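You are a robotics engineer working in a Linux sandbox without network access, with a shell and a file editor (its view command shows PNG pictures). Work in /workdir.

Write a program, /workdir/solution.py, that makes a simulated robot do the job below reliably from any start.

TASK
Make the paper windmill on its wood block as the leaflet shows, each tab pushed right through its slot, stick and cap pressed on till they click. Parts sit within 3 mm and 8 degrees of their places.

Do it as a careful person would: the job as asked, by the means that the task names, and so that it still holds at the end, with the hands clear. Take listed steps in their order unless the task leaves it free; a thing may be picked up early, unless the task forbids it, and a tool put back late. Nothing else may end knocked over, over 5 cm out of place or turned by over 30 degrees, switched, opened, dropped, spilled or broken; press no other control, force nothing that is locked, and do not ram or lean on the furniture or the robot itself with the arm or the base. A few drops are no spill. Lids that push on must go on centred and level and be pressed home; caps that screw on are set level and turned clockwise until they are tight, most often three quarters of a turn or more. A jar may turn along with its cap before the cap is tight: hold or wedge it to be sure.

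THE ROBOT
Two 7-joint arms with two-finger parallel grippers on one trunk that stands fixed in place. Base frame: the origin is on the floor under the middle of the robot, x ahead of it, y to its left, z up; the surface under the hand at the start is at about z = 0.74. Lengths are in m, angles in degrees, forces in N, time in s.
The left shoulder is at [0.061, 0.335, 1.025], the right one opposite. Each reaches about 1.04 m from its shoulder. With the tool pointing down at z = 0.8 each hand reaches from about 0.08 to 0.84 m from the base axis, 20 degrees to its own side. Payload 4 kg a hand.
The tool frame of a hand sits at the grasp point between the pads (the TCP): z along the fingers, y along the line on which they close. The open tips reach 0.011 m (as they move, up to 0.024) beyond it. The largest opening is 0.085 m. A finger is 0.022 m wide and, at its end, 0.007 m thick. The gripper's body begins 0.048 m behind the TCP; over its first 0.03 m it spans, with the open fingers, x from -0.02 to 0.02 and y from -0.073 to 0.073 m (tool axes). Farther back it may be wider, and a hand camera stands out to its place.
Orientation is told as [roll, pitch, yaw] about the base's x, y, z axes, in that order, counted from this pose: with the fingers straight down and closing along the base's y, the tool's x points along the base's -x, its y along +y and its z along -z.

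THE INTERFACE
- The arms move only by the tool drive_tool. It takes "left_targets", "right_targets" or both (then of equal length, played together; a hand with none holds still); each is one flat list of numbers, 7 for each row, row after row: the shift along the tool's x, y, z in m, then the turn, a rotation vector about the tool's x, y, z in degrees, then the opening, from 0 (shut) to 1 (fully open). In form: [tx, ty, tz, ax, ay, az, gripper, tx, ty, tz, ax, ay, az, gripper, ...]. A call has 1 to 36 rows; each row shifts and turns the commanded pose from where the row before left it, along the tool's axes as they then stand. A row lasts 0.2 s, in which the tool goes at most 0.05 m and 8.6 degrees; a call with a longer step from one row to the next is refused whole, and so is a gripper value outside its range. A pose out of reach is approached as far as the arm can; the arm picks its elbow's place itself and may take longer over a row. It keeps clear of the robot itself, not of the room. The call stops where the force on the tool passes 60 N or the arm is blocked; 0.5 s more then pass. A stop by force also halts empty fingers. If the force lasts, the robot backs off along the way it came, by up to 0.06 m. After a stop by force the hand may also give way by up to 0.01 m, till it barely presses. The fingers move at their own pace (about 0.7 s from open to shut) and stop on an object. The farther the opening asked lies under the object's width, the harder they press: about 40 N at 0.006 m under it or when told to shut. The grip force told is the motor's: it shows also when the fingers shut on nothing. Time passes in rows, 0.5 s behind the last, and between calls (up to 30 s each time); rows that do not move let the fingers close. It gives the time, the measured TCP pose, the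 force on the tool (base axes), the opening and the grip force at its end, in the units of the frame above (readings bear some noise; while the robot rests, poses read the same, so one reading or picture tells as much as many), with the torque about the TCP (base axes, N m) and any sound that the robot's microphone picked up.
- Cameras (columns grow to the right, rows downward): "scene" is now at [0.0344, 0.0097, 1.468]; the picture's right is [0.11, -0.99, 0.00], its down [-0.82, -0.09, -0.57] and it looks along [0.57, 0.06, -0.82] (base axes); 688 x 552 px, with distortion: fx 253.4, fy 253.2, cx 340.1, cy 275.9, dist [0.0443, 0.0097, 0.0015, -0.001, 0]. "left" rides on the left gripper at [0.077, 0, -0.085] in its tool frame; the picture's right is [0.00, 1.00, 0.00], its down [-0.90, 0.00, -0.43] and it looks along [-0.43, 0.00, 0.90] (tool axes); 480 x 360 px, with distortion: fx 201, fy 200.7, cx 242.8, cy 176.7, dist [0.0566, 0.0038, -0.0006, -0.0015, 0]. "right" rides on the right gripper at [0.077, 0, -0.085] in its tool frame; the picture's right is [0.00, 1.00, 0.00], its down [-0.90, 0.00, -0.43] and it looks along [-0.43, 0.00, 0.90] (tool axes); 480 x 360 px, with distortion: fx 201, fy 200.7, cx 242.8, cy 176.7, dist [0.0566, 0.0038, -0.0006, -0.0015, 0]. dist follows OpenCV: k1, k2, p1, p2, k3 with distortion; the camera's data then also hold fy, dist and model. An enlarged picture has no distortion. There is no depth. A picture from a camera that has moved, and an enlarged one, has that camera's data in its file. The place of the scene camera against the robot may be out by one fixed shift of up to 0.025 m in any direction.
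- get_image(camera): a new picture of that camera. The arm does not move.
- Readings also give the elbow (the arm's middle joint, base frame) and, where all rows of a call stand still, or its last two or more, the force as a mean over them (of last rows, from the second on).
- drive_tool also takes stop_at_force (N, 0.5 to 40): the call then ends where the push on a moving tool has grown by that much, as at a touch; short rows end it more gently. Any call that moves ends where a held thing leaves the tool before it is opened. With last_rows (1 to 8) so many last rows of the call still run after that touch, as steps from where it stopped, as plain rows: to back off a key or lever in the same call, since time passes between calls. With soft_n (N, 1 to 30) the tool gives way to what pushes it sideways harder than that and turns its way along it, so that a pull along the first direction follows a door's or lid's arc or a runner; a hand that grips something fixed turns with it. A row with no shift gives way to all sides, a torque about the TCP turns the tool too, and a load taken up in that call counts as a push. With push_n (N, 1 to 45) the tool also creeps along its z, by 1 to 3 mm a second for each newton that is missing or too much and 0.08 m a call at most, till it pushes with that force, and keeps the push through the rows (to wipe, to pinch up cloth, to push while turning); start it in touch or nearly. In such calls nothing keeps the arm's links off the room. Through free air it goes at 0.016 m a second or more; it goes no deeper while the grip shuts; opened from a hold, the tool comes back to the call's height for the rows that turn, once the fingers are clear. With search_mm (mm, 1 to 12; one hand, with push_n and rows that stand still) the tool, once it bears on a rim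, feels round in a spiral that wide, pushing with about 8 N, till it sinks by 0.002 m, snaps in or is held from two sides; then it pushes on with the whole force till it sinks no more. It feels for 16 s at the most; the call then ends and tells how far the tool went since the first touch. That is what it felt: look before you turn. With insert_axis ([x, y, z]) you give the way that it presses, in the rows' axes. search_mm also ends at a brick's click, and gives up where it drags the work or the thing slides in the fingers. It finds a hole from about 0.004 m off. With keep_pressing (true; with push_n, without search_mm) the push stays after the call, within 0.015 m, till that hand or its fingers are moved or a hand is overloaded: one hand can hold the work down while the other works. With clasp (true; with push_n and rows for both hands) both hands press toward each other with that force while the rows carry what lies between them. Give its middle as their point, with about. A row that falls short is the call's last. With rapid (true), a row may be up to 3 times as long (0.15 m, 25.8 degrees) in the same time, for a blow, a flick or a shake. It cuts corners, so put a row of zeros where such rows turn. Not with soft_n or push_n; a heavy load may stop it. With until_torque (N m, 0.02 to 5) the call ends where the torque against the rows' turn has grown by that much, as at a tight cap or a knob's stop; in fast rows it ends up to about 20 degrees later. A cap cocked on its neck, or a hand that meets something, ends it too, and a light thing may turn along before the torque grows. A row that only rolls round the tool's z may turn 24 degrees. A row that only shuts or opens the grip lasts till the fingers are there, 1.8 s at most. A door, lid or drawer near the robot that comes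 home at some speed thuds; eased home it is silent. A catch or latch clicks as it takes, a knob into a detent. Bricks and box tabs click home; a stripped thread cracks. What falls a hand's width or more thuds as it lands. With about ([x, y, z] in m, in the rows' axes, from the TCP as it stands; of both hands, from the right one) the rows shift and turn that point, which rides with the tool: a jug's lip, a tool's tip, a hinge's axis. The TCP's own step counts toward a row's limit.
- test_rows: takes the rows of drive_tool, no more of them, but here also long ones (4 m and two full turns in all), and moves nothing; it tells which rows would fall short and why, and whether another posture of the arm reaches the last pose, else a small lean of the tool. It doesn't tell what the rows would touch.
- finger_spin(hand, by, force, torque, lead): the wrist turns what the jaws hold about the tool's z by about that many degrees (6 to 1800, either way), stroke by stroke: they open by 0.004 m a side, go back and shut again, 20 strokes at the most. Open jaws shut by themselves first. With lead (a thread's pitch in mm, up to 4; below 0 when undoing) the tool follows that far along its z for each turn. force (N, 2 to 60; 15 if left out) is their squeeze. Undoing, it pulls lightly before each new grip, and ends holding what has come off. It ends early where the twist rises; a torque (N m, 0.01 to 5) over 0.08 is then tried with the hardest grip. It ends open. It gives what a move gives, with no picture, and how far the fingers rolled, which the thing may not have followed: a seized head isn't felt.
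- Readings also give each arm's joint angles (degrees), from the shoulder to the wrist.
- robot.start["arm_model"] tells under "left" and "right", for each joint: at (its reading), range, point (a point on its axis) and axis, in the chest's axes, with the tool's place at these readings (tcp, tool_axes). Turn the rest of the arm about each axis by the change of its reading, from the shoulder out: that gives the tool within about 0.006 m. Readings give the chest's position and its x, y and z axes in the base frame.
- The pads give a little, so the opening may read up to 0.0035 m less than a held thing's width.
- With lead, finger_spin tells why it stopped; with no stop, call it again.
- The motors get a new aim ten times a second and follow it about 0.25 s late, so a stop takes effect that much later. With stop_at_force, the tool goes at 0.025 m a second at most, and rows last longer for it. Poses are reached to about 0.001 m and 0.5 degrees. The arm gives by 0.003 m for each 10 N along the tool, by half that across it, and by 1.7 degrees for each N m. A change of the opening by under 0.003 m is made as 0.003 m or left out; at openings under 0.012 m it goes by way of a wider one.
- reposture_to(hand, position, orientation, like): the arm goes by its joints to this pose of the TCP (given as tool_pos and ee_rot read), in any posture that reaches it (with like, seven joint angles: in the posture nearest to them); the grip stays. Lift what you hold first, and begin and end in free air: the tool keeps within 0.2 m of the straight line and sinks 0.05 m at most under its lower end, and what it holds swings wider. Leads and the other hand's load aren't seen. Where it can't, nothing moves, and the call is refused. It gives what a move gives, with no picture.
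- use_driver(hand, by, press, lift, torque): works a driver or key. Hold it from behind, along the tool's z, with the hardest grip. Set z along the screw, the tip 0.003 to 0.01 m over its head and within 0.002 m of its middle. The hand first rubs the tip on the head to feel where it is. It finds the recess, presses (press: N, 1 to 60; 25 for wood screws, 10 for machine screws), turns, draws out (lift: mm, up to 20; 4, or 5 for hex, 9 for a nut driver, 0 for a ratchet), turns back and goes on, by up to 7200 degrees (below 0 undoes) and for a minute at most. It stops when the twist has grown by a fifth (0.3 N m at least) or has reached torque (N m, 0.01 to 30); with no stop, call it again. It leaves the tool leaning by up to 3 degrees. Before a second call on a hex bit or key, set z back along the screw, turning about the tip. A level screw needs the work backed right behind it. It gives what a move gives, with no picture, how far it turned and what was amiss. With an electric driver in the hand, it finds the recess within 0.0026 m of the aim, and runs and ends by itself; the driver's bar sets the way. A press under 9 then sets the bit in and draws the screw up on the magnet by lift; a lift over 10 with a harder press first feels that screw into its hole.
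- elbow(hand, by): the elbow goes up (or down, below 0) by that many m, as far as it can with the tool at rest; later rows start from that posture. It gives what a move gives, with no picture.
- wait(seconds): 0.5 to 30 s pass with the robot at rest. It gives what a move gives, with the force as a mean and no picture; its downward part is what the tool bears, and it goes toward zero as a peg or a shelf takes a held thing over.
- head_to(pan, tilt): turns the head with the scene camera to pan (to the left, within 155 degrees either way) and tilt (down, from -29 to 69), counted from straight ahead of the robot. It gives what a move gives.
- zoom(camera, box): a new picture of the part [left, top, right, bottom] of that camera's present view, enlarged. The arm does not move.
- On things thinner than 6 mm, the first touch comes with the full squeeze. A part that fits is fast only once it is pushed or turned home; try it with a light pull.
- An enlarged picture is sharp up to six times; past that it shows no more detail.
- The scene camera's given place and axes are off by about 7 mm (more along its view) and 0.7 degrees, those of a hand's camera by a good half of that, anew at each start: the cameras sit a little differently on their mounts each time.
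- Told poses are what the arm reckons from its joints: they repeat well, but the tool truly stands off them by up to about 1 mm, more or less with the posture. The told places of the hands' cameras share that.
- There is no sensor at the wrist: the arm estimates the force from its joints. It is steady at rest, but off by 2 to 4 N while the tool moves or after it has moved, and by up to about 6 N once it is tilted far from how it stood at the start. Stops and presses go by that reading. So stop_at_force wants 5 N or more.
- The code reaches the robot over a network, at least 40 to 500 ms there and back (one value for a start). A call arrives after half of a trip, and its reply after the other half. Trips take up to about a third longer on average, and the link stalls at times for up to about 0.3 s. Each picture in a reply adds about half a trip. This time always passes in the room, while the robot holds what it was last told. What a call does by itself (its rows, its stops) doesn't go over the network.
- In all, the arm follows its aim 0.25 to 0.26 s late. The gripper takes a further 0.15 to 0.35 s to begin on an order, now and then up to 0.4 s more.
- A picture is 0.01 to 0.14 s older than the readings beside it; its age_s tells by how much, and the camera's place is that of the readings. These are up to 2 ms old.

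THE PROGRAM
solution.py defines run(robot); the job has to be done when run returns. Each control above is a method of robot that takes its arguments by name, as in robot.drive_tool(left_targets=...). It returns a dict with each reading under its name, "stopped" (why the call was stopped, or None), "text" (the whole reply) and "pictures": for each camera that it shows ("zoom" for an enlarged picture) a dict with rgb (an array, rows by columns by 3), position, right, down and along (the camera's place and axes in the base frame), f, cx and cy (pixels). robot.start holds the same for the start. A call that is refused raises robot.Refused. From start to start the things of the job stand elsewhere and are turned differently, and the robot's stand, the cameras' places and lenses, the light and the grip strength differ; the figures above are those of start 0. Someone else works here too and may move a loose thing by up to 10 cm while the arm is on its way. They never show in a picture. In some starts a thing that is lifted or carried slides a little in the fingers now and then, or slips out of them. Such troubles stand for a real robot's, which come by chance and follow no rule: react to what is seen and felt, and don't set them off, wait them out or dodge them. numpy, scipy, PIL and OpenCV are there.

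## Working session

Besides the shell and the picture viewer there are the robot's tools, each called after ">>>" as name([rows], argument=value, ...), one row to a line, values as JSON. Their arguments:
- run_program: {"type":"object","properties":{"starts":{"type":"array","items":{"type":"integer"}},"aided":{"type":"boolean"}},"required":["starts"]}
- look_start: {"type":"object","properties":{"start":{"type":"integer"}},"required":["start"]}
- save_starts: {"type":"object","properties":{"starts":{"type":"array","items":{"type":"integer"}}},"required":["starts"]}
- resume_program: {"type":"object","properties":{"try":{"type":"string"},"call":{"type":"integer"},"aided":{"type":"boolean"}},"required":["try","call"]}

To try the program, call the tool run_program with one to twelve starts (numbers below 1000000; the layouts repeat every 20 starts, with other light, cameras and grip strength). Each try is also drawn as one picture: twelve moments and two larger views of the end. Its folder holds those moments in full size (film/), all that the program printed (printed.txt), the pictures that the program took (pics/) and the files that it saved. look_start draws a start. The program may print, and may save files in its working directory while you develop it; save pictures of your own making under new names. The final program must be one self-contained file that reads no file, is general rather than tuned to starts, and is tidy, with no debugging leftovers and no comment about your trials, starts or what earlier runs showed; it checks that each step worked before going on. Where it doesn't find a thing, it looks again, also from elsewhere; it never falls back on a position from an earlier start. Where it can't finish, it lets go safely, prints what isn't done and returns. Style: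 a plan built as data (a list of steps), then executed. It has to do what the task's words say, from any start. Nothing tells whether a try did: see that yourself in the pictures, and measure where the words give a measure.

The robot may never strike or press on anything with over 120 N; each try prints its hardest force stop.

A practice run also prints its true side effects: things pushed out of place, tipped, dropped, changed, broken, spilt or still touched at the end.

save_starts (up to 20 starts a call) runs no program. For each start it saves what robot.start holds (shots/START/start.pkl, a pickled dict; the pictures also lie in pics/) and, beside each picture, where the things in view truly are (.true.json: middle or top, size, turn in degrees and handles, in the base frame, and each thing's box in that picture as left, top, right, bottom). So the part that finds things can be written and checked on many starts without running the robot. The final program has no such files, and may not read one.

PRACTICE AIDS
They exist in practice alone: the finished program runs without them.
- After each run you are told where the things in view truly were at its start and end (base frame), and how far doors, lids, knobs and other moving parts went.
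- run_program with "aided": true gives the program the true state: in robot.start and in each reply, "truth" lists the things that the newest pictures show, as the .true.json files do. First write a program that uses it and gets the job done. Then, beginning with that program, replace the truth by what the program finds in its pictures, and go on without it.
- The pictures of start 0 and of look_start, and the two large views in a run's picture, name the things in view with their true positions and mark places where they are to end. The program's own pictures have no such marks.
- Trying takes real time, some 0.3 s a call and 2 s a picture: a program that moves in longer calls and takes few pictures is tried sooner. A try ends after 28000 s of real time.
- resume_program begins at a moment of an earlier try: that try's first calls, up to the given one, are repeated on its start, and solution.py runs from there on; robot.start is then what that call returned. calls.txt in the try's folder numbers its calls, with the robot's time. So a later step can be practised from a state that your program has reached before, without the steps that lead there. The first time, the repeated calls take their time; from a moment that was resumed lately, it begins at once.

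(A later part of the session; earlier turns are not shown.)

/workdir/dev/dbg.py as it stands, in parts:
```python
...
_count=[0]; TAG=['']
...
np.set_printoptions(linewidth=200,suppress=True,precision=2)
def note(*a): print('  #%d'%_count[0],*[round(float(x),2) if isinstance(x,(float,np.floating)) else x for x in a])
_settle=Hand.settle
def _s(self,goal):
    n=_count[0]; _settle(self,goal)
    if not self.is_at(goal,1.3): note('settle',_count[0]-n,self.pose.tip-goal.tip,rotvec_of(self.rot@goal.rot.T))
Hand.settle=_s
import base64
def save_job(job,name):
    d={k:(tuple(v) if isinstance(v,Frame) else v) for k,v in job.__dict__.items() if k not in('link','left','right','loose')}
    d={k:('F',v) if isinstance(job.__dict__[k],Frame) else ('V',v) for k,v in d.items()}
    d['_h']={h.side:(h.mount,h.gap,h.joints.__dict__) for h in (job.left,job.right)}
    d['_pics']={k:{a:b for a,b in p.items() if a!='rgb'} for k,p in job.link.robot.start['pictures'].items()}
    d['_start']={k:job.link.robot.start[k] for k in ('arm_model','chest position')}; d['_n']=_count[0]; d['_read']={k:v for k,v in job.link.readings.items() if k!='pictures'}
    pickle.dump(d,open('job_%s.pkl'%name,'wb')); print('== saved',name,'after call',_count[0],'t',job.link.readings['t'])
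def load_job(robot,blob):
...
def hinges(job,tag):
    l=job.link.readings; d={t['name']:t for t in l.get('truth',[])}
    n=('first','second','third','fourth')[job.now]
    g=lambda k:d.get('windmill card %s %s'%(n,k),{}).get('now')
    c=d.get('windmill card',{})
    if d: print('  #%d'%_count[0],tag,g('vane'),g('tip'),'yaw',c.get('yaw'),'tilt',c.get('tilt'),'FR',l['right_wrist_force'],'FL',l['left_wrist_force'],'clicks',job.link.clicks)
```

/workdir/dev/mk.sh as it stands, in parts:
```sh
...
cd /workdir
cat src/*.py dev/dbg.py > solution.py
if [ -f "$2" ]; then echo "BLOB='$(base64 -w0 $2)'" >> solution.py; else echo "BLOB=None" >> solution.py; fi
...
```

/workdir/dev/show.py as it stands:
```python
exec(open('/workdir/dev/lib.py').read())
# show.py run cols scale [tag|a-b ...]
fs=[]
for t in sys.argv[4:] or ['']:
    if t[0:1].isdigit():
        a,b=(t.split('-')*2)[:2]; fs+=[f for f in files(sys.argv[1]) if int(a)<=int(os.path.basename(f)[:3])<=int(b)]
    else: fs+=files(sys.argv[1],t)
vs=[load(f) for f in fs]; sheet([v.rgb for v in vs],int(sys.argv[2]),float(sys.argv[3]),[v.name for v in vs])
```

>>> run_program(starts=[1,4,5,13], aided=true)

```text
start 1: the program ran to its end; ended at 290 s after 157 calls; force stops 0; side effects: none; picture: runs/028_start1/film.png
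truly, at the start (base frame, m): hub bead middle [0.514, 0.374, 0.746], turned -136.0 degrees; hub bead middle [0.455, 0.278, 0.757], turned -153.0 degrees; windmill card middle [0.475, 0.065, 0.776], turned -45.0 degrees; pinned stick middle [0.477, 0.23, 0.781], turned 0.0 degrees; pin cap middle [0.605, 0.303, 0.76], turned -122.0 degrees; windmill card fourth tip middle [0.421, -0.021, 0.776], turned to -0.0 degrees (shut 149.0, open 0.0); windmill card fourth vane middle [0.461, -0.007, 0.776], turned to -0.0 degrees (shut 80.0, open 0.0); windmill card third vane middle [0.403, 0.079, 0.776], turned to -0.0 degrees (shut 80.0, open 0.0); windmill card third tip middle [0.389, 0.119, 0.776], turned to -0.0 degrees (shut 149.0, open 0.0); paper windmill board middle [0.475, -0.055, 0.765], turned -90.0 degrees; windmill card first vane middle [0.547, 0.051, 0.776], turned to -0.0 degrees (shut 80.0, open 0.0); windmill card second vane middle [0.489, 0.137, 0.776], turned to -0.0 degrees (shut 80.0, open 0.0); windmill card first tip middle [0.561, 0.011, 0.776], turned to -0.0 degrees (shut 149.0, open 0.0); windmill card second tip middle [0.529, 0.151, 0.776], turned to -0.0 degrees (shut 149.0, open 0.0); bamboo handle middle [0.475, -0.348, 0.791], turned -90.0 degrees
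truly, at the end (base frame, m): hub bead middle [0.514, 0.374, 0.746], turned -136.0 degrees; hub bead middle [0.475, -0.175, 0.799], turned 32.0 degrees; windmill card middle [0.475, -0.174, 0.808], turned -163.0 degrees; pinned stick middle [0.475, -0.237, 0.809], turned -90.0 degrees; pin cap middle [0.605, 0.303, 0.76], turned -122.0 degrees; windmill card first vane middle [0.448, -0.221, 0.843], turned to 78.6 degrees (shut 80.0, open 0.0); windmill card first tip middle [0.451, -0.201, 0.841], turned to 150.1 degrees (shut 149.0, open 0.0); windmill card second tip middle [0.513, -0.198, 0.83], turned to 151.0 degrees (shut 149.0, open 0.0); windmill card second vane middle [0.532, -0.202, 0.823], turned to 76.6 degrees (shut 80.0, open 0.0); windmill card fourth tip middle [0.421, -0.089, 0.795], turned to -0.1 degrees (shut 149.0, open 0.0); windmill card fourth vane middle [0.417, -0.13, 0.807], turned to 0.0 degrees (shut 80.0, open 0.0); bamboo handle middle [0.475, -0.348, 0.791], turned -90.0 degrees; windmill card third vane middle [0.518, -0.119, 0.785], turned to -0.1 degrees (shut 80.0, open 0.0); paper windmill board middle [0.475, -0.055, 0.765], turned -90.0 degrees; windmill card third tip middle [0.56, -0.125, 0.779], turned to -0.0 degrees (shut 149.0, open 0.0); paper windmill leaflet middle [0.853, -0.154, 0.873], turned -79.0 degrees
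truly, parts that move: windmill card fourth tip turns from 149 (shut) to 0 (open) degrees: -0 at the start, -0.1 to -0 on the way, -0.1 at the end; windmill card fourth vane turns from 80 (shut) to 0 (open) degrees: -0 at the start, -0 to -0 on the way, 0 at the end; windmill card third vane turns from 80 (shut) to 0 (open) degrees: -0 at the start, -0.1 to -0 on the way, -0.1 at the end; windmill card third tip turns from 149 (shut) to 0 (open) degrees: -0 at the start, -0 to -0 on the way, -0 at the end; windmill card first vane turns from 80 (shut) to 0 (open) degrees: -0 at the start, -0 to 93.9 on the way, 78.6 at the end; windmill card second vane turns from 80 (shut) to 0 (open) degrees: -0 at the start, -0 to 92.7 on the way, 76.6 at the end; windmill card first tip turns from 149 (shut) to 0 (open) degrees: -0 at the start, -0 to 151 on the way, 150.1 at the end; windmill card second tip turns from 149 (shut) to 0 (open) degrees: -0 at the start, -0 to 151.1 on the way, 151 at the end
4 -0.55 -0.1 ] [ 0.1  -0.23  0.69]
== saved s5 after call 81 t 138.6
  #91 hub [ 0.26 -1.81  0.57] 0.17 [-1.67  0.26  5.73  0.21  0.32  0.16]
== saved s6 after call 91 t 159.3
  #93 seen [ 0.3  -1.61  1.02] -50.3 0.49 16
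  #100 seen [ 1.05 -0.13  0.81] -73.19 -0.19 16
  #103 clamp [ 1.83 -1.98 -1.87] [ 0.7  6.7 22.3]
  #105 seen [ 1.83 -2.22 -0.37] -73.31 1.88 12
  #107 A 8.0 115.4 yaw -73.0 tilt 1 FR [2.9, -4.9, -0.6] FL [0.6, 6.4, 21.8] clicks 1
  #110 B 93.9 56.7 yaw -73.0 tilt 2 FR [3.4, -5.7, -1.0] FL [0.5, 7.0, 21.6] clicks 1
  #111 C- 44.8 56.7 yaw -73.0 tilt 1 FR [2.9, -2.8, 1.5] FL [0.6, 6.7, 21.9] clicks 1
  #112 C 51.6 139.7 yaw -73.0 tilt 1 FR [1.1, -2.8, 0.2] FL [0.4, 6.9, 22.1] clicks 1
  #113 ((66, 155, 22), 16.0) 72.0 151.0 yaw -73.0 tilt 1 FR [1.7, -3.7, 1.9] FL [0.6, 6.9, 21.7] clicks 1
  #114 ((69, 153.5, 20), 16.0) 72.8 150.9 yaw -73.0 tilt 2 FR [2.9, -4.4, 1.1] FL [-0.2, 6.9, 21.9] clicks 1
  #115 ((72, 152.5, 18), 16.0) 76.0 150.4 yaw -73.0 tilt 2 FR [-0.4, -3.6, -0.4] FL [-0.1, 7.0, 21.5] clicks 2
  #118 seat 79.0 150.4 yaw -72.0 tilt 2 FR [2.7, -5.9, 1.9] FL [-0.2, 7.2, 21.7] clicks 2
  #123 seen [ 0.   -1.26  0.65] -72.8 1.01 13
  #130 seen [0.46 0.09 0.76] -160.0 -0.5 12
== saved s7 after call 130 t 241.4
  #132 seen [0.53 0.1  0.79] -160.02 -0.02 12
  #136 clamp [ 1.33 -1.68 -1.88] [-0.1  8.7 22.2]
  #137 seen [ 2.1  -1.31 -0.52] -160.12 0.9 8
  #139 A 8.4 114.2 yaw -160.0 tilt 1 FR [3.3, -3.4, -0.4] FL [0.0, 7.5, 20.0] clicks 2
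  #142 B 92.7 56.7 yaw -159.0 tilt 3 FR [2.1, -4.5, -0.6] FL [-0.2, 8.6, 22.0] clicks 2
  #143 C- 44.8 56.7 yaw -159.0 tilt 0 FR [3.3, -3.2, 1.0] FL [0.3, 7.7, 21.9] clicks 2
  #144 C 53.6 137.0 yaw -159.0 tilt 0 FR [2.7, -3.1, -0.2] FL [0.8, 7.3, 22.0] clicks 2
  #145 ((66, 155, 22), 16.299999999999997) 70.4 150.8 yaw -159.0 tilt 0 FR [1.6, -3.9, 1.4] FL [0.7, 7.4, 21.6] clicks 2
  #146 ((69, 153.5, 20), 16.299999999999997) 74.4 151.1 yaw -159.0 tilt 2 FR [2.0, -5.2, 0.0] FL [0.3, 8.2, 22.4] clicks 3
  #149 seat 76.5 151.0 yaw -159.0 tilt 1 FR [4.7, -6.6, 2.8] FL [0.6, 7.7, 22.2] clicks 3
Trying to fold vane 2 and push its tab through its slot: the card on the pin was not found.
Trying to fold vane 2 and push its tab through its slot: the card on the pin was not found.
Trying to fold vane 2 and push its tab through its slot: the card on the pin was not found.
Trying to fold vane 2 and push its tab through its slot: the card on the pin was not found.
NOT DONE fold vane 2 and push its tab through its slot

start 4: the program ran to its end; ended at 628 s after 346 calls; force stops 0; side effects: none; picture: runs/028_start4/film.png
truly, at the start (base frame, m): hub bead middle [0.46, 0.38, 0.757], turned -51.0 degrees; hub bead middle [0.402, 0.241, 0.757], turned 129.0 degrees; windmill card middle [0.425, 0.115, 0.776], turned -45.0 degrees; pinned stick middle [0.427, 0.28, 0.781], turned 0.0 degrees; pin cap middle [0.491, 0.447, 0.749], turned -54.0 degrees; windmill card fourth tip middle [0.371, 0.029, 0.776], turned to -0.0 degrees (shut 149.0, open 0.0); windmill card fourth vane middle [0.411, 0.043, 0.776], turned to -0.0 degrees (shut 80.0, open 0.0); paper windmill board middle [0.425, -0.005, 0.765], turned -90.0 degrees; windmill card third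 vane middle [0.353, 0.129, 0.776], turned to -0.0 degrees (shut 80.0, open 0.0); windmill card first tip middle [0.511, 0.061, 0.776], turned to -0.0 degrees (shut 149.0, open 0.0); windmill card first vane middle [0.497, 0.101, 0.776], turned to -0.0 degrees (shut 80.0, open 0.0); windmill card third tip middle [0.339, 0.169, 0.776], turned to -0.0 degrees (shut 149.0, open 0.0); windmill card second vane middle [0.439, 0.187, 0.776], turned to -0.0 degrees (shut 80.0, open 0.0); windmill card second tip middle [0.479, 0.201, 0.776], turned to -0.0 degrees (shut 149.0, open 0.0); bamboo handle middle [0.425, -0.298, 0.791], turned -90.0 degrees; paper windmill leaflet middle [0.748, -0.047, 0.873], turned -88.0 degrees
truly, at the end (base frame, m): hub bead middle [0.425, -0.126, 0.799], turned -22.0 degrees; hub bead middle [0.402, 0.241, 0.757], turned 129.0 degrees; windmill card middle [0.426, -0.126, 0.806], turned -65.0 degrees; pinned stick middle [0.425, -0.188, 0.809], turned -90.0 degrees; pin cap middle [0.491, 0.447, 0.749], turned -54.0 degrees; windmill card third tip middle [0.389, -0.1, 0.827], turned to 149.0 degrees (shut 149.0, open 0.0); windmill card second tip middle [0.471, -0.079, 0.844], turned to 88.1 degrees (shut 149.0, open 0.0); windmill card fourth tip middle [0.4, -0.163, 0.827], turned to 149.4 degrees (shut 149.0, open 0.0); windmill card first tip middle [0.463, -0.151, 0.827], turned to 150.8 degrees (shut 149.0, open 0.0); windmill card third vane middle [0.368, -0.099, 0.822], turned to 75.4 degrees (shut 80.0, open 0.0); windmill card first vane middle [0.483, -0.151, 0.823], turned to 78.7 degrees (shut 80.0, open 0.0); windmill card second vane middle [0.46, -0.065, 0.817], turned to 38.6 degrees (shut 80.0, open 0.0); windmill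 card fourth vane middle [0.4, -0.183, 0.823], turned to 77.3 degrees (shut 80.0, open 0.0); paper windmill board middle [0.425, -0.005, 0.765], turned -90.0 degrees; bamboo handle middle [0.425, -0.299, 0.791], turned -90.0 degrees; paper windmill leaflet middle [0.748, -0.047, 0.873], turned -88.0 degrees
truly, parts that move: windmill card fourth tip turns from 149 (shut) to 0 (open) degrees: -0 at the start, -0 to 151.8 on the way, 149.4 at the end; windmill card fourth vane turns from 80 (shut) to 0 (open) degrees: -0 at the start, -0.1 to 90.9 on the way, 77.3 at the end; windmill card third vane turns from 80 (shut) to 0 (open) degrees: -0 at the start, -0.2 to 92.2 on the way, 75.4 at the end; windmill card first tip turns from 149 (shut) to 0 (open) degrees: -0 at the start, -0 to 152.6 on the way, 150.8 at the end; windmill card first vane turns from 80 (shut) to 0 (open) degrees: -0 at the start, -0.1 to 90.7 on the way, 78.7 at the end; windmill card third tip turns from 149 (shut) to 0 (open) degrees: -0 at the start, -0 to 151.4 on the way, 149 at the end; windmill card second vane turns from 80 (shut) to 0 (open) degrees: -0 at the start, -0.3 to 89.6 on the way, 38.6 at the end; windmill card second tip turns from 149 (shut) to 0 (open) degrees: -0 at the start, -0 to 151.9 on the way, 88.1 at the end
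.7] FL [-2.5, 4.6, 22.1] clicks 5
  #302 ((80, 152, 14), 15.8) 77.7 149.9 yaw -68.0 tilt 2 FR [1.2, -3.5, -1.1] FL [-2.5, 4.7, 22.1] clicks 5
Trying to fold vane 4 and push its tab through its slot: the tab did not click into its slot.
  #308 seen [ 0.33 -1.85  0.89] 23.88 -1.62 4
  #311 clamp [ 1.   -0.67 -1.01] [-3.4  5.7 21.3]
  #315 B 77.6 149.8 yaw -67.0 tilt 5 FR [3.5, -4.0, -0.1] FL [-4.3, 7.4, 22.2] clicks 5
  #316 C- 77.6 149.8 yaw -67.0 tilt 2 FR [0.8, 0.7, -1.1] FL [-3.4, 5.5, 20.9] clicks 5
  #317 C 77.5 149.7 yaw -67.0 tilt 1 FR [-1.5, 2.2, 0.0] FL [-2.8, 5.2, 20.9] clicks 5
  #318 ((66, 155, 22), 15.8) 77.5 149.7 yaw -67.0 tilt 1 FR [-0.7, 0.1, -0.8] FL [-3.1, 4.5, 19.8] clicks 5
  #319 ((69, 153.5, 20), 15.8) 77.5 149.7 yaw -67.0 tilt 2 FR [1.1, -0.7, -2.4] FL [-3.4, 5.1, 20.2] clicks 5
  #320 ((72, 152.5, 18), 15.8) 77.5 149.7 yaw -67.0 tilt 2 FR [1.2, -1.1, -1.5] FL [-4.3, 6.6, 23.1] clicks 5
  #321 ((75, 152, 16), 15.8) 77.5 149.7 yaw -67.0 tilt 2 FR [1.6, -3.3, -0.4] FL [-3.8, 6.3, 21.4] clicks 5
  #322 ((78, 151.5, 15), 15.8) 77.5 149.7 yaw -67.0 tilt 3 FR [2.9, -4.4, -0.7] FL [-4.5, 6.6, 21.7] clicks 5
  #323 ((80, 152, 14), 15.8) 77.5 149.7 yaw -66.0 tilt 2 FR [3.6, -7.1, 1.2] FL [-4.6, 6.7, 21.8] clicks 5
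Trying to fold vane 4 and push its tab through its slot: the tab did not click into its slot.
  #329 seen [ 1.2  -2.38  1.19] 23.69 -0.68 4
  #332 clamp [ 1.76 -0.22 -0.79] [-3.9  8.9 22.7]
  #335 B 77.4 149.6 yaw -65.0 tilt 5 FR [2.4, -3.8, 0.2] FL [-4.7, 9.3, 22.3] clicks 5
  #336 C- 77.4 149.6 yaw -65.0 tilt 2 FR [1.1, 1.1, -1.0] FL [-3.6, 7.9, 21.5] clicks 5
  #337 C 77.3 149.5 yaw -65.0 tilt 1 FR [-0.3, 3.3, 0.5] FL [-3.1, 7.0, 20.2] clicks 5
  #338 ((66, 155, 22), 15.8) 77.3 149.5 yaw -65.0 tilt 1 FR [0.1, 0.9, -0.8] FL [-3.4, 7.8, 21.8] clicks 5
  #339 ((69, 153.5, 20), 15.8) 77.3 149.5 yaw -65.0 tilt 2 FR [0.9, 1.0, -0.9] FL [-3.0, 7.4, 21.1] clicks 5
  #340 ((72, 152.5, 18), 15.8) 77.3 149.5 yaw -65.0 tilt 2 FR [1.5, -1.4, -0.9] FL [-3.3, 7.9, 21.5] clicks 5
  #341 ((75, 152, 16), 15.8) 77.3 149.5 yaw -65.0 tilt 2 FR [2.1, -3.7, -2.4] FL [-3.6, 8.3, 22.1] clicks 5
  #342 ((78, 151.5, 15), 15.8) 77.3 149.5 yaw -65.0 tilt 2 FR [2.6, -4.2, -1.0] FL [-4.1, 8.2, 21.7] clicks 5
  #343 ((80, 152, 14), 15.8) 77.3 149.5 yaw -65.0 tilt 2 FR [1.4, -5.0, 0.7] FL [-3.9, 7.0, 20.0] clicks 5
Trying to fold vane 4 and push its tab through its slot: the tab did not click into its slot.
NOT DONE fold vane 4 and push its tab through its slot

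start 5: the program ran to its end; ended at 321 s after 181 calls; force stops 0; side effects: none; picture: runs/028_start5/film.png
truly, at the start (base frame, m): hub bead middle [0.543, 0.384, 0.748], turned -178.0 degrees; hub bead middle [0.64, 0.303, 0.757], turned 37.0 degrees; windmill card middle [0.575, 0.065, 0.776], turned -45.0 degrees; pinned stick middle [0.577, 0.23, 0.781], turned 0.0 degrees; pin cap middle [0.71, 0.324, 0.76], turned 125.0 degrees; windmill card fourth tip middle [0.521, -0.021, 0.776], turned to -0.0 degrees (shut 149.0, open 0.0); windmill card third vane middle [0.503, 0.079, 0.776], turned to -0.0 degrees (shut 80.0, open 0.0); windmill card third tip middle [0.489, 0.119, 0.776], turned to -0.0 degrees (shut 149.0, open 0.0); windmill card fourth vane middle [0.561, -0.007, 0.776], turned to -0.0 degrees (shut 80.0, open 0.0); windmill card second vane middle [0.589, 0.137, 0.776], turned to -0.0 degrees (shut 80.0, open 0.0); paper windmill board middle [0.575, -0.055, 0.765], turned -90.0 degrees; windmill card second tip middle [0.629, 0.152, 0.776], turned to -0.0 degrees (shut 149.0, open 0.0); windmill card first vane middle [0.647, 0.051, 0.776], turned to -0.0 degrees (shut 80.0, open 0.0)
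truly, at the end (base frame, m): hub bead middle [0.543, 0.384, 0.748], turned -178.0 degrees; hub bead middle [0.576, -0.175, 0.799], turned -67.0 degrees; windmill card middle [0.576, -0.175, 0.806], turned -68.0 degrees; pinned stick middle [0.575, -0.237, 0.809], turned -90.0 degrees; pin cap middle [0.71, 0.324, 0.76], turned 125.0 degrees; windmill card first tip middle [0.612, -0.203, 0.827], turned to 151.7 degrees (shut 149.0, open 0.0); windmill card first vane middle [0.632, -0.204, 0.823], turned to 77.4 degrees (shut 80.0, open 0.0); windmill card third vane middle [0.516, -0.134, 0.806], turned to 0.1 degrees (shut 80.0, open 0.0); windmill card second vane middle [0.617, -0.114, 0.806], turned to -0.0 degrees (shut 80.0, open 0.0); windmill card fourth vane middle [0.536, -0.236, 0.806], turned to -0.0 degrees (shut 80.0, open 0.0); windmill card third tip middle [0.518, -0.092, 0.806], turned to -0.0 degrees (shut 149.0, open 0.0); windmill card second tip middle [0.66, -0.116, 0.806], turned to -0.0 degrees (shut 149.0, open 0.0); windmill card fourth tip middle [0.493, -0.234, 0.806], turned to -0.2 degrees (shut 149.0, open 0.0); paper windmill board middle [0.575, -0.055, 0.765], turned -90.0 degrees; bamboo handle middle [0.575, -0.348, 0.791], turned -90.0 degrees; paper windmill leaflet middle [0.898, -0.128, 0.873], turned -95.0 degrees
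truly, parts that move: windmill card fourth tip turns from 149 (shut) to 0 (open) degrees: -0 at the start, -0.2 to -0 on the way, -0.2 at the end; windmill card third vane turns from 80 (shut) to 0 (open) degrees: -0 at the start, -0.1 to 0.1 on the way, 0.1 at the end; windmill card third tip turns from 149 (shut) to 0 (open) degrees: -0 at the start, -0 to -0 on the way, -0 at the end; windmill card fourth vane turns from 80 (shut) to 0 (open) degrees: -0 at the start, -0 to -0 on the way, -0 at the end; windmill card second vane turns from 80 (shut) to 0 (open) degrees: -0 at the start, -0 to -0 on the way, -0 at the end; windmill card second tip turns from 149 (shut) to 0 (open) degrees: -0 at the start, -0 to -0 on the way, -0 at the end; windmill card first vane turns from 80 (shut) to 0 (open) degrees: -0 at the start, -0 to 96 on the way, 77.4 at the end; windmill card first tip turns from 149 (shut) to 0 (open) degrees: -0 at the start, -0 to 154.5 on the way, 151.7 at the end
ough its slot: the tab did not click into its slot.
  #143 seen [ 1.2  -0.69 -0.19] -70.09 0.24 13
  #146 clamp [ 2.63 -0.51 -1.03] [-5.4  6.6 22.9]
  #147 seen [ 2.35 -0.72 -1.3 ] -70.08 -0.99 9
  #149 B 77.4 151.7 yaw -69.0 tilt 2 FR [0.6, -4.6, 1.7] FL [-5.6, 7.1, 23.1] clicks 2
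  #150 C- 77.5 151.6 yaw -69.0 tilt 1 FR [-0.5, -0.7, -1.6] FL [-4.4, 5.3, 23.0] clicks 2
  #151 C 77.3 151.6 yaw -69.0 tilt 2 FR [-1.7, 1.6, 0.9] FL [-4.0, 5.0, 22.4] clicks 2
  #152 ((66, 155, 22), 16.0) 77.3 151.7 yaw -69.0 tilt 2 FR [0.7, -1.1, -0.3] FL [-3.2, 4.9, 21.6] clicks 2
  #153 ((69, 153.5, 20), 16.0) 77.2 151.7 yaw -69.0 tilt 1 FR [-2.4, -0.8, -0.4] FL [-3.2, 4.7, 21.0] clicks 2
  #154 ((72, 152.5, 18), 16.0) 77.2 151.7 yaw -69.0 tilt 0 FR [-1.3, -2.9, 0.0] FL [-3.3, 4.9, 21.9] clicks 2
  #155 ((75, 152, 16), 16.0) 77.2 151.7 yaw -68.0 tilt 1 FR [-0.7, -4.1, -0.7] FL [-3.2, 5.1, 22.5] clicks 2
  #156 ((78, 151.5, 15), 16.0) 77.3 151.7 yaw -68.0 tilt 1 FR [0.8, -4.8, -0.3] FL [-3.8, 5.6, 22.6] clicks 2
  #157 ((80, 152, 14), 16.0) 77.3 151.7 yaw -68.0 tilt 1 FR [3.3, -5.7, 1.0] FL [-3.6, 6.2, 21.6] clicks 2
Trying to fold vane 1 and push its tab through its slot: the tab did not click into its slot.
  #163 seen [ 1.35  0.3  -0.06] -68.47 0.61 13
  #166 clamp [ 1.86 -0.91 -1.2 ] [-7.   6.3 22.5]
  #168 seen [ 3.06 -0.51 -1.49] -68.49 -1.02 9
  #170 B 77.5 151.6 yaw -68.0 tilt 3 FR [1.6, -2.5, 0.4] FL [-7.3, 6.4, 21.0] clicks 2
  #171 C- 77.5 151.6 yaw -68.0 tilt 1 FR [0.4, -2.3, -0.8] FL [-6.2, 5.3, 20.7] clicks 2
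  #172 C 77.4 151.6 yaw -68.0 tilt 1 FR [1.2, 2.8, -1.0] FL [-6.1, 5.5, 20.6] clicks 2
  #173 ((66, 155, 22), 16.400000000000002) 77.4 151.7 yaw -68.0 tilt 2 FR [-0.6, -0.5, 0.8] FL [-6.0, 6.5, 21.9] clicks 2
  #174 ((69, 153.5, 20), 16.400000000000002) 77.4 151.7 yaw -68.0 tilt 0 FR [0.7, -0.9, 0.0] FL [-6.3, 6.4, 21.4] clicks 2
  #175 ((72, 152.5, 18), 16.400000000000002) 77.4 151.7 yaw -68.0 tilt 0 FR [0.1, -2.6, 0.3] FL [-6.6, 6.8, 22.4] clicks 2
  #176 ((75, 152, 16), 16.400000000000002) 77.4 151.7 yaw -68.0 tilt 1 FR [1.3, -3.7, -1.0] FL [-6.7, 7.0, 22.5] clicks 2
  #177 ((78, 151.5, 15), 16.400000000000002) 77.4 151.7 yaw -68.0 tilt 0 FR [1.0, -4.2, -1.5] FL [-6.9, 7.0, 22.4] clicks 2
  #178 ((80, 152, 14), 16.400000000000002) 77.4 151.7 yaw -68.0 tilt 0 FR [0.8, -5.3, 0.5] FL [-6.8, 7.3, 22.0] clicks 2
Trying to fold vane 1 and push its tab through its slot: the tab did not click into its slot.
NOT DONE fold vane 1 and push its tab through its slot

start 13: the program ran to its end; ended at 323 s after 153 calls; force stops 0; side effects: none; picture: runs/028_start13/film.png
truly, at the start (base frame, m): hub bead middle [0.454, 0.387, 0.757], turned 140.0 degrees; hub bead middle [0.719, 0.405, 0.757], turned -89.0 degrees; windmill card middle [0.575, 0.115, 0.776], turned -45.0 degrees; pinned stick middle [0.577, 0.28, 0.781], turned 0.0 degrees; pin cap middle [0.686, 0.336, 0.76], turned -21.0 degrees; windmill card fourth tip middle [0.521, 0.029, 0.776], turned to -0.0 degrees (shut 149.0, open 0.0); windmill card third vane middle [0.503, 0.129, 0.776], turned to -0.0 degrees (shut 80.0, open 0.0); windmill card fourth vane middle [0.561, 0.043, 0.776], turned to -0.0 degrees (shut 80.0, open 0.0); windmill card third tip middle [0.489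, 0.169, 0.776], turned to -0.0 degrees (shut 149.0, open 0.0); paper windmill board middle [0.575, -0.005, 0.765], turned -90.0 degrees; windmill card second vane middle [0.589, 0.187, 0.776], turned to -0.0 degrees (shut 80.0, open 0.0); windmill card second tip middle [0.629, 0.201, 0.776], turned to -0.0 degrees (shut 149.0, open 0.0); windmill card first vane middle [0.647, 0.101, 0.776], turned to -0.0 degrees (shut 80.0, open 0.0); windmill card first tip middle [0.661, 0.061, 0.776], turned to -0.0 degrees (shut 149.0, open 0.0)
truly, at the end (base frame, m): hub bead middle [0.454, 0.387, 0.757], turned 140.0 degrees; hub bead middle [0.575, -0.125, 0.799], turned 177.0 degrees; windmill card middle [0.575, -0.124, 0.808], turned -161.0 degrees; pinned stick middle [0.575, -0.187, 0.809], turned -90.0 degrees; pin cap middle [0.686, 0.336, 0.76], turned -21.0 degrees; windmill card first vane middle [0.547, -0.173, 0.84], turned to 75.1 degrees (shut 80.0, open 0.0); windmill card first tip middle [0.549, -0.152, 0.84], turned to 151.4 degrees (shut 149.0, open 0.0); windmill card second tip middle [0.613, -0.15, 0.831], turned to 152.9 degrees (shut 149.0, open 0.0); windmill card second vane middle [0.632, -0.152, 0.825], turned to 71.9 degrees (shut 80.0, open 0.0); windmill card fourth tip middle [0.52, -0.04, 0.793], turned to 0.0 degrees (shut 149.0, open 0.0); windmill card fourth vane middle [0.516, -0.081, 0.804], turned to 0.0 degrees (shut 80.0, open 0.0); bamboo handle middle [0.575, -0.298, 0.791], turned -90.0 degrees; windmill card third vane middle [0.618, -0.068, 0.788], turned to -0.3 degrees (shut 80.0, open 0.0); paper windmill board middle [0.575, -0.005, 0.765], turned -90.0 degrees; windmill card third tip middle [0.66, -0.072, 0.784],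 turned to -0.0 degrees (shut 149.0, open 0.0); paper windmill leaflet middle [0.915, -0.087, 0.873], turned -77.0 degrees
truly, parts that move: windmill card fourth tip turns from 149 (shut) to 0 (open) degrees: -0 at the start, -0 to -0 on the way, 0 at the end; windmill card third vane turns from 80 (shut) to 0 (open) degrees: -0 at the start, -0.3 to -0 on the way, -0.3 at the end; windmill card fourth vane turns from 80 (shut) to 0 (open) degrees: -0 at the start, -0 to -0 on the way, 0 at the end; windmill card third tip turns from 149 (shut) to 0 (open) degrees: -0 at the start, -0 to -0 on the way, -0 at the end; windmill card second vane turns from 80 (shut) to 0 (open) degrees: -0 at the start, -0.1 to 92.3 on the way, 71.9 at the end; windmill card second tip turns from 149 (shut) to 0 (open) degrees: -0 at the start, -0 to 153 on the way, 152.9 at the end; windmill card first vane turns from 80 (shut) to 0 (open) degrees: -0 at the start, -0.1 to 95.4 on the way, 75.1 at the end; windmill card first tip turns from 149 (shut) to 0 (open) degrees: -0 at the start, -0 to 154.4 on the way, 151.4 at the end
   0.24  -0.15  -0.02]
== saved s6 after call 88 t 174.2
  #90 seen [ 0.17 -0.63  0.32] -53.66 -0.03 15
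  #97 seen [1.47 0.87 0.17] -71.7 -0.2 16
  #100 clamp [ 1.64 -2.58 -1.7 ] [-2.3  2.3 22.4]
  #102 seen [ 3.13 -1.28 -0.76] -71.36 0.34 12
  #104 A 7.5 113.1 yaw -71.0 tilt 1 FR [-1.2, -2.1, 1.6] FL [-2.4, 2.7, 21.8] clicks 1
  #107 B 95.4 56.9 yaw -71.0 tilt 0 FR [0.2, -1.8, 0.0] FL [-2.3, 2.6, 21.8] clicks 1
  #108 C- 46.2 56.8 yaw -71.0 tilt 1 FR [-0.8, -2.0, 1.5] FL [-2.1, 2.5, 22.2] clicks 1
  #109 C 52.8 139.7 yaw -71.0 tilt 1 FR [-1.2, -1.0, 3.0] FL [-2.0, 2.4, 21.8] clicks 1
  #110 ((66, 155, 22), 15.9) 66.4 154.4 yaw -71.0 tilt 1 FR [-0.9, -1.3, 2.6] FL [-2.2, 2.4, 21.7] clicks 1
  #111 ((69, 153.5, 20), 15.9) 69.7 151.7 yaw -71.0 tilt 1 FR [-1.1, -0.6, 0.7] FL [-2.1, 2.4, 21.8] clicks 1
  #112 ((72, 152.5, 18), 15.9) 72.9 150.6 yaw -71.0 tilt 1 FR [0.5, -2.3, 1.0] FL [-2.1, 1.8, 20.1] clicks 1
  #113 ((75, 152, 16), 15.9) 73.5 151.7 yaw -71.0 tilt 0 FR [0.8, -3.4, 1.3] FL [-2.4, 2.6, 21.5] clicks 2
  #116 seat 75.0 151.7 yaw -70.0 tilt 0 FR [-0.2, -4.3, 1.3] FL [-2.3, 2.8, 22.2] clicks 2
  #121 seen [0.38 0.44 0.06] -69.87 0.49 13
  #128 seen [0.53 0.78 0.13] -159.76 -0.26 12
== saved s7 after call 128 t 267.9
  #129 seen [0.51 0.76 0.1 ] -159.78 -0.02 12
  #132 clamp [ 1.86 -2.08 -1.56] [-3.8  2.6 22.2]
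  #133 seen [ 3.15 -1.08 -0.44] -159.62 2.16 8
  #135 A 7.9 113.2 yaw -160.0 tilt 1 FR [0.5, -1.3, 1.3] FL [-3.7, 2.7, 23.1] clicks 2
  #138 B 92.3 57.6 yaw -159.0 tilt 1 FR [0.2, -2.9, -0.1] FL [-4.0, 2.5, 22.8] clicks 2
  #139 C- 45.2 57.6 yaw -159.0 tilt 1 FR [-0.9, -0.8, 0.8] FL [-3.6, 2.0, 22.9] clicks 2
  #140 C 52.1 138.0 yaw -159.0 tilt 2 FR [-0.9, -1.6, 0.8] FL [-3.6, 2.0, 23.0] clicks 2
  #141 ((66, 155, 22), 16.299999999999997) 71.2 152.4 yaw -159.0 tilt 1 FR [-0.3, -3.0, 0.9] FL [-3.8, 2.4, 23.5] clicks 2
  #142 ((69, 153.5, 20), 16.299999999999997) 71.8 153.0 yaw -159.0 tilt 0 FR [0.5, -2.1, -0.2] FL [-3.8, 2.4, 22.8] clicks 3
  #145 seat 71.9 152.9 yaw -159.0 tilt 1 FR [0.7, -4.7, 3.7] FL [-4.0, 2.3, 23.0] clicks 3
Trying to fold vane 2 and push its tab through its slot: the card on the pin was not found.
Trying to fold vane 2 and push its tab through its slot: the card on the pin was not found.
Trying to fold vane 2 and push its tab through its slot: the card on the pin was not found.
Trying to fold vane 2 and push its tab through its slot: the card on the pin was not found.
NOT DONE fold vane 2 and push its tab through its slot
```

```bash
cd /workdir
python3 - <<'E'
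p='dev/dbg.py'; s=open(p).read()
s=s.replace("def note(*a): print('  #%d'%_count[0],*[round(float(x),2) if isinstance(x,(float,np.floating)) else x for x in a])",
"""def note(*a):
    with open('notes.txt','a') as f: print('#%d'%_count[0],*[round(float(x),2) if isinstance(x,(float,np.floating)) else x for x in a],file=f)
_print=print
def print(*a,**k):
    if 'file' not in k: note(*a)
    _print(*a,**k)""")
s=s.replace("print('== saved',name,'after call',_count[0],'t',job.link.readings['t'])","note('== saved',name,'t',job.link.readings['t'])")
s=s.replace("""    if d: print('  #%d'%_count[0],tag,g('vane'),g('tip'),'yaw',c.get('yaw'),'tilt',c.get('tilt'),'FR',l['right_wrist_force'],'FL',l['left_wrist_force'],'clicks',job.link.clicks)""",
"""    note(str(tag)[:14],g('vane'),g('tip'),'tilt',c.get('tilt'),'F',round(float(np.linalg.norm(l['right_wrist_force'])),1),'clicks',job.link.clicks)""")
open(p,'w').write(s)
E
f() { cut -c1-150 | sed -E 's/FR.*clicks/ck/; s/0000000[0-9]*//; s/9999999[0-9]*//' ; }
echo START5; grep -E "Trying|saved|seat|seen" runs/028_start5/printed.txt | f | sed -n '7,14p'
echo START4; grep -E "Trying|saved s[7-9]|seat|seen|call|settle" runs/028_start4/printed.txt | f | sed -n '1,62p'
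```

```text
START5
== saved s6 after call 88 t 148.8
  #90 seen [ 0.35 -0.07  0.04] -53.27 0.45 16
  #97 seen [1.13 1.43 0.02] -72.62 0.38 16
  #103 seen [ 2.71 -0.46 -1.09] -72.69 0.93 12
  #115 seat 77.0 151.8 yaw -72.0 tilt 2 ck 2
Trying to fold vane 1 and push its tab through its slot: the left hand was stopped on its way: stopped in row 6 (left hand): the held thing left the t
  #122 seen [-0.15  1.08 -0.2 ] -70.66 0.53 13
  #127 seen [ 1.94 -0.53 -1.2 ] -70.84 -0.18 9
START4
== saved s0 after call 12 t 20.1
== saved s1 after call 29 t 47.6
== saved s2 after call 35 t 56.6
== saved s3 after call 37 t 58.8
== saved s4 after call 55 t 96.1
== saved s5 after call 82 t 137.5
== saved s6 after call 92 t 156.7
  #94 seen [-1.08 -1.4   1.28] -53.29 0.0 16
  #101 seen [ 0.69 -0.13  1.16] -72.78 0.22 16
  #106 seen [ 1.96 -2.18 -0.1 ] -72.89 0.89 11
  #119 seat 75.8 150.6 yaw -72.0 tilt 2 ck 2
  #124 seen [ 0.32 -1.53  1.11] -70.86 1.03 13
  #131 seen [-1.16 -0.73  1.15] -159.79 -0.79 12
== saved s7 after call 131 t 235.5
  #132 seen [-1.22 -0.72  1.11] -159.77 0.02 12
  #136 seen [ 0.64 -2.35 -0.66] -160.08 1.68 6
  #149 seat 75.0 150.6 yaw -160.0 tilt 1 ck 3
  #154 seen [-0.89 -1.31  1.19] -161.51 -1.93 9
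  #161 seen [ 0.3  -0.32  1.31] 109.98 -0.02 9
== saved s8 after call 161 t 296.5
  #162 seen [ 0.26 -0.28  1.41] 110.01 -0.48 9
  #166 seen [ 1.5  -1.96 -0.37] 109.59 1.58 6
  #180 seat 76.4 149.6 yaw 110.0 tilt 1 ck 4
  #185 seen [-0.96 -1.15  1.07] 106.77 -0.81 6
  #192 seen [-0.28 -0.97  1.09] 19.44 -0.56 6
== saved s9 after call 192 t 358.4
  #193 seen [-0.15 -1.03  1.13] 19.42 -0.02 6
  #198 seen [ 1.62 -2.63  0.4 ] 19.11 1.19 5
  #212 seat 78.0 150.2 yaw 20.0 tilt 2 ck 5
Trying to fold vane 4 and push its tab through its slot: the card did not turn as far as it should.
Trying to fold vane 4 and push its tab through its slot: the tab did not click into its slot.
  #308 seen [ 0.33 -1.85  0.89] 23.88 -1.62 4
Trying to fold vane 4 and push its tab through its slot: the tab did not click into its slot.
  #329 seen [ 1.2  -2.38  1.19] 23.69 -0.68 4
Trying to fold vane 4 and push its tab through its slot: the tab did not click into its slot.
```

```bash
cd /workdir; grep "left the t" runs/028_start5/printed.txt | head -1| cut -c1-420; grep -E "^11[6-9] " runs/028_start5/log.txt | cut -c1-250; sed -n '/^213 /,/^240 /p' runs/028_start4/log.txt | cut -c1-100 | head -22; python3 dev/show.py 028_start4 4 0.66 185-290
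```

```text
   call 117 stopped in row 6 (left hand): the held thing left the tool; the commanded pose is now the 
116 s7 207.9 r 5 [ 622.  -244.4  889.3] [-45.3, 0.1, -162.6] w 0.0 F [1.0, 0.1, -1.9] J [ -8  58   9  58 -45  92  41] E [ 415 -383 1245] 
117 s7 209.6 l 6 [ 561.2 -140.6  839.9] [-1.0, -42.0, -69.1] w 0.0064 F [-0.4, -0.6, 0.1] J [ 22  49 -18  92 -61  15 -83] E [ 357  219 1302] stopped in row 6 (left hand): the held thing left the tool; the commanded pose is now the measured one
118 s7 210.4 r 1 [ 622.3 -244.8  898. ] [-45.3, 0.0, -162.6] w 0.0 F [0.7, 0.8, -1.0] J [ -8  58   9  58 -45  93  41] E [ 412 -383 1249] 
119 s7 211.6 l 3 [ 560.7 -140.2  899.8] [-1.0, -42.0, -69.2] w 0.008 F [-1.7, 2.1, 1.4] J [ 27  42  -8  90 -56  23 -94] E [ 312  207 1338] 
213 s10 400.5 r 5 [ 474.3 -195.7  891.2] [-45.2, -0.2, -160.9] w 0.0 F [1.9, 1.7, -2.1] J [ 13  45  
214 s10 402.3 l 6 [411.3 -91.  842.6] [-0.9, -41.3, -69.2] w 0.0089 F [-0.2, -0.9, -3.6] J [  34   3
215 s10 403.9 l 5 [384.7 -11.7 921.8] [0.3, -42.8, -70.3] w 0.0089 F [0.5, -0.7, -3.2] J [  12   21 
216 s10 405.4 r 4 [ 435.9 -198.9  910.5] [-29.8, 0.0, -160.3] w 0.0597 F [0.2, 0.3, -2.4] J [ 26  33
218 s10 407.4 r 6 [ 473.7 -220.6  837.9] [-0.3, -0.1, -163.4] w 0.0 F [0.2, 0.0, -0.7] J [ 47  39  4
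219 s10 408.4 r 2 [ 473.8 -222.2  826.1] [0.2, -0.1, -163.4] w 0.0 F [0.2, -0.2, -0.5] J [ 46  40  4
220 s10 413.1 r 21 [ 369.  -213.7  826.9] [-0.2, 0.0, 141.2] w 0.0 F [-0.6, -1.1, -0.5] J [ 66  38  
221 s10 415.5 r 9 [ 366.1 -213.   827.4] [-0.1, 0.2, 135.3] w 0.0 F [-0.4, 0.7, -1.1] J [ 67  38  67
222 s10 416.7 r 3 [ 365.4 -212.7  891.1] [0.1, 0.0, 134.8] w 0.0 F [-0.8, -0.3, -2.9] J [ 76  32  78
223 s10 419.5 r 11 [ 436.2 -198.7  909.9] [-30.0, -0.1, -159.7] w 0.0604 F [0.0, 0.6, -1.3] J [ 27  
225 s10 422.6 r 11 [ 373.2 -218.   838.4] [0.1, 0.0, 140.1] w 0.0 F [0.0, 0.5, -0.7] J [ 66  36  66 
226 s10 423.5 r 2 [ 374.2 -218.4  827.7] [-0.1, -0.1, 140.7] w 0.0 F [-0.4, 0.2, -0.7] J [ 64  37  6
227 s10 424.5 r 2 [ 366.8 -212.4  826.5] [-0.1, -0.1, 140.2] w 0.0 F [-0.7, -0.4, -0.7] J [ 65  37  
228 s10 426.7 r 8 [ 366.5 -213.5  826.3] [-0.1, -0.1, 135.2] w 0.0 F [-0.7, 1.3, -1.4] J [ 66  37  6
229 s10 427.8 r 3 [ 364.6 -212.4  891.6] [0.1, 0.2, 135.1] w 0.0 F [-0.3, -0.4, -2.4] J [ 76  31  77
230 s10 430.7 r 11 [ 435.8 -198.6  910.4] [-30.2, 0.0, -160.0] w 0.0604 F [-0.2, 1.6, -1.0] J [ 27  
232 s10 433.7 r 11 [ 373.6 -218.7  837.6] [0.4, 0.2, 140.5] w 0.0 F [-0.5, 0.9, -0.3] J [ 65  36  65
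233 s10 434.7 r 2 [ 374.3 -218.5  828. ] [-0.1, -0.2, 140.5] w 0.0 F [-0.2, -0.8, -0.8] J [ 63  36  
234 s10 435.8 r 3 [ 368.2 -213.   826.4] [-0.2, -0.1, 140.5] w 0.0 F [-0.5, 0.0, -1.4] J [ 64  36  6
235 s10 438.2 r 9 [ 365.6 -212.8  826.6] [-0.1, 0.2, 135.0] w 0.0 F [-0.2, 0.1, -0.6] J [ 66  37  65
236 s10 439.4 r 3 [ 364.9 -213.2  892. ] [-0.2, 0.2, 135.0] w 0.0 F [-1.3, 0.0, -1.9] J [ 75  30  76
237 s10 442.2 r 11 [ 435.9 -198.9  909.2] [-29.9, -0.2, -160.3] w 0.0604 F [-1.1, 1.3, -1.5] J [ 27 
```

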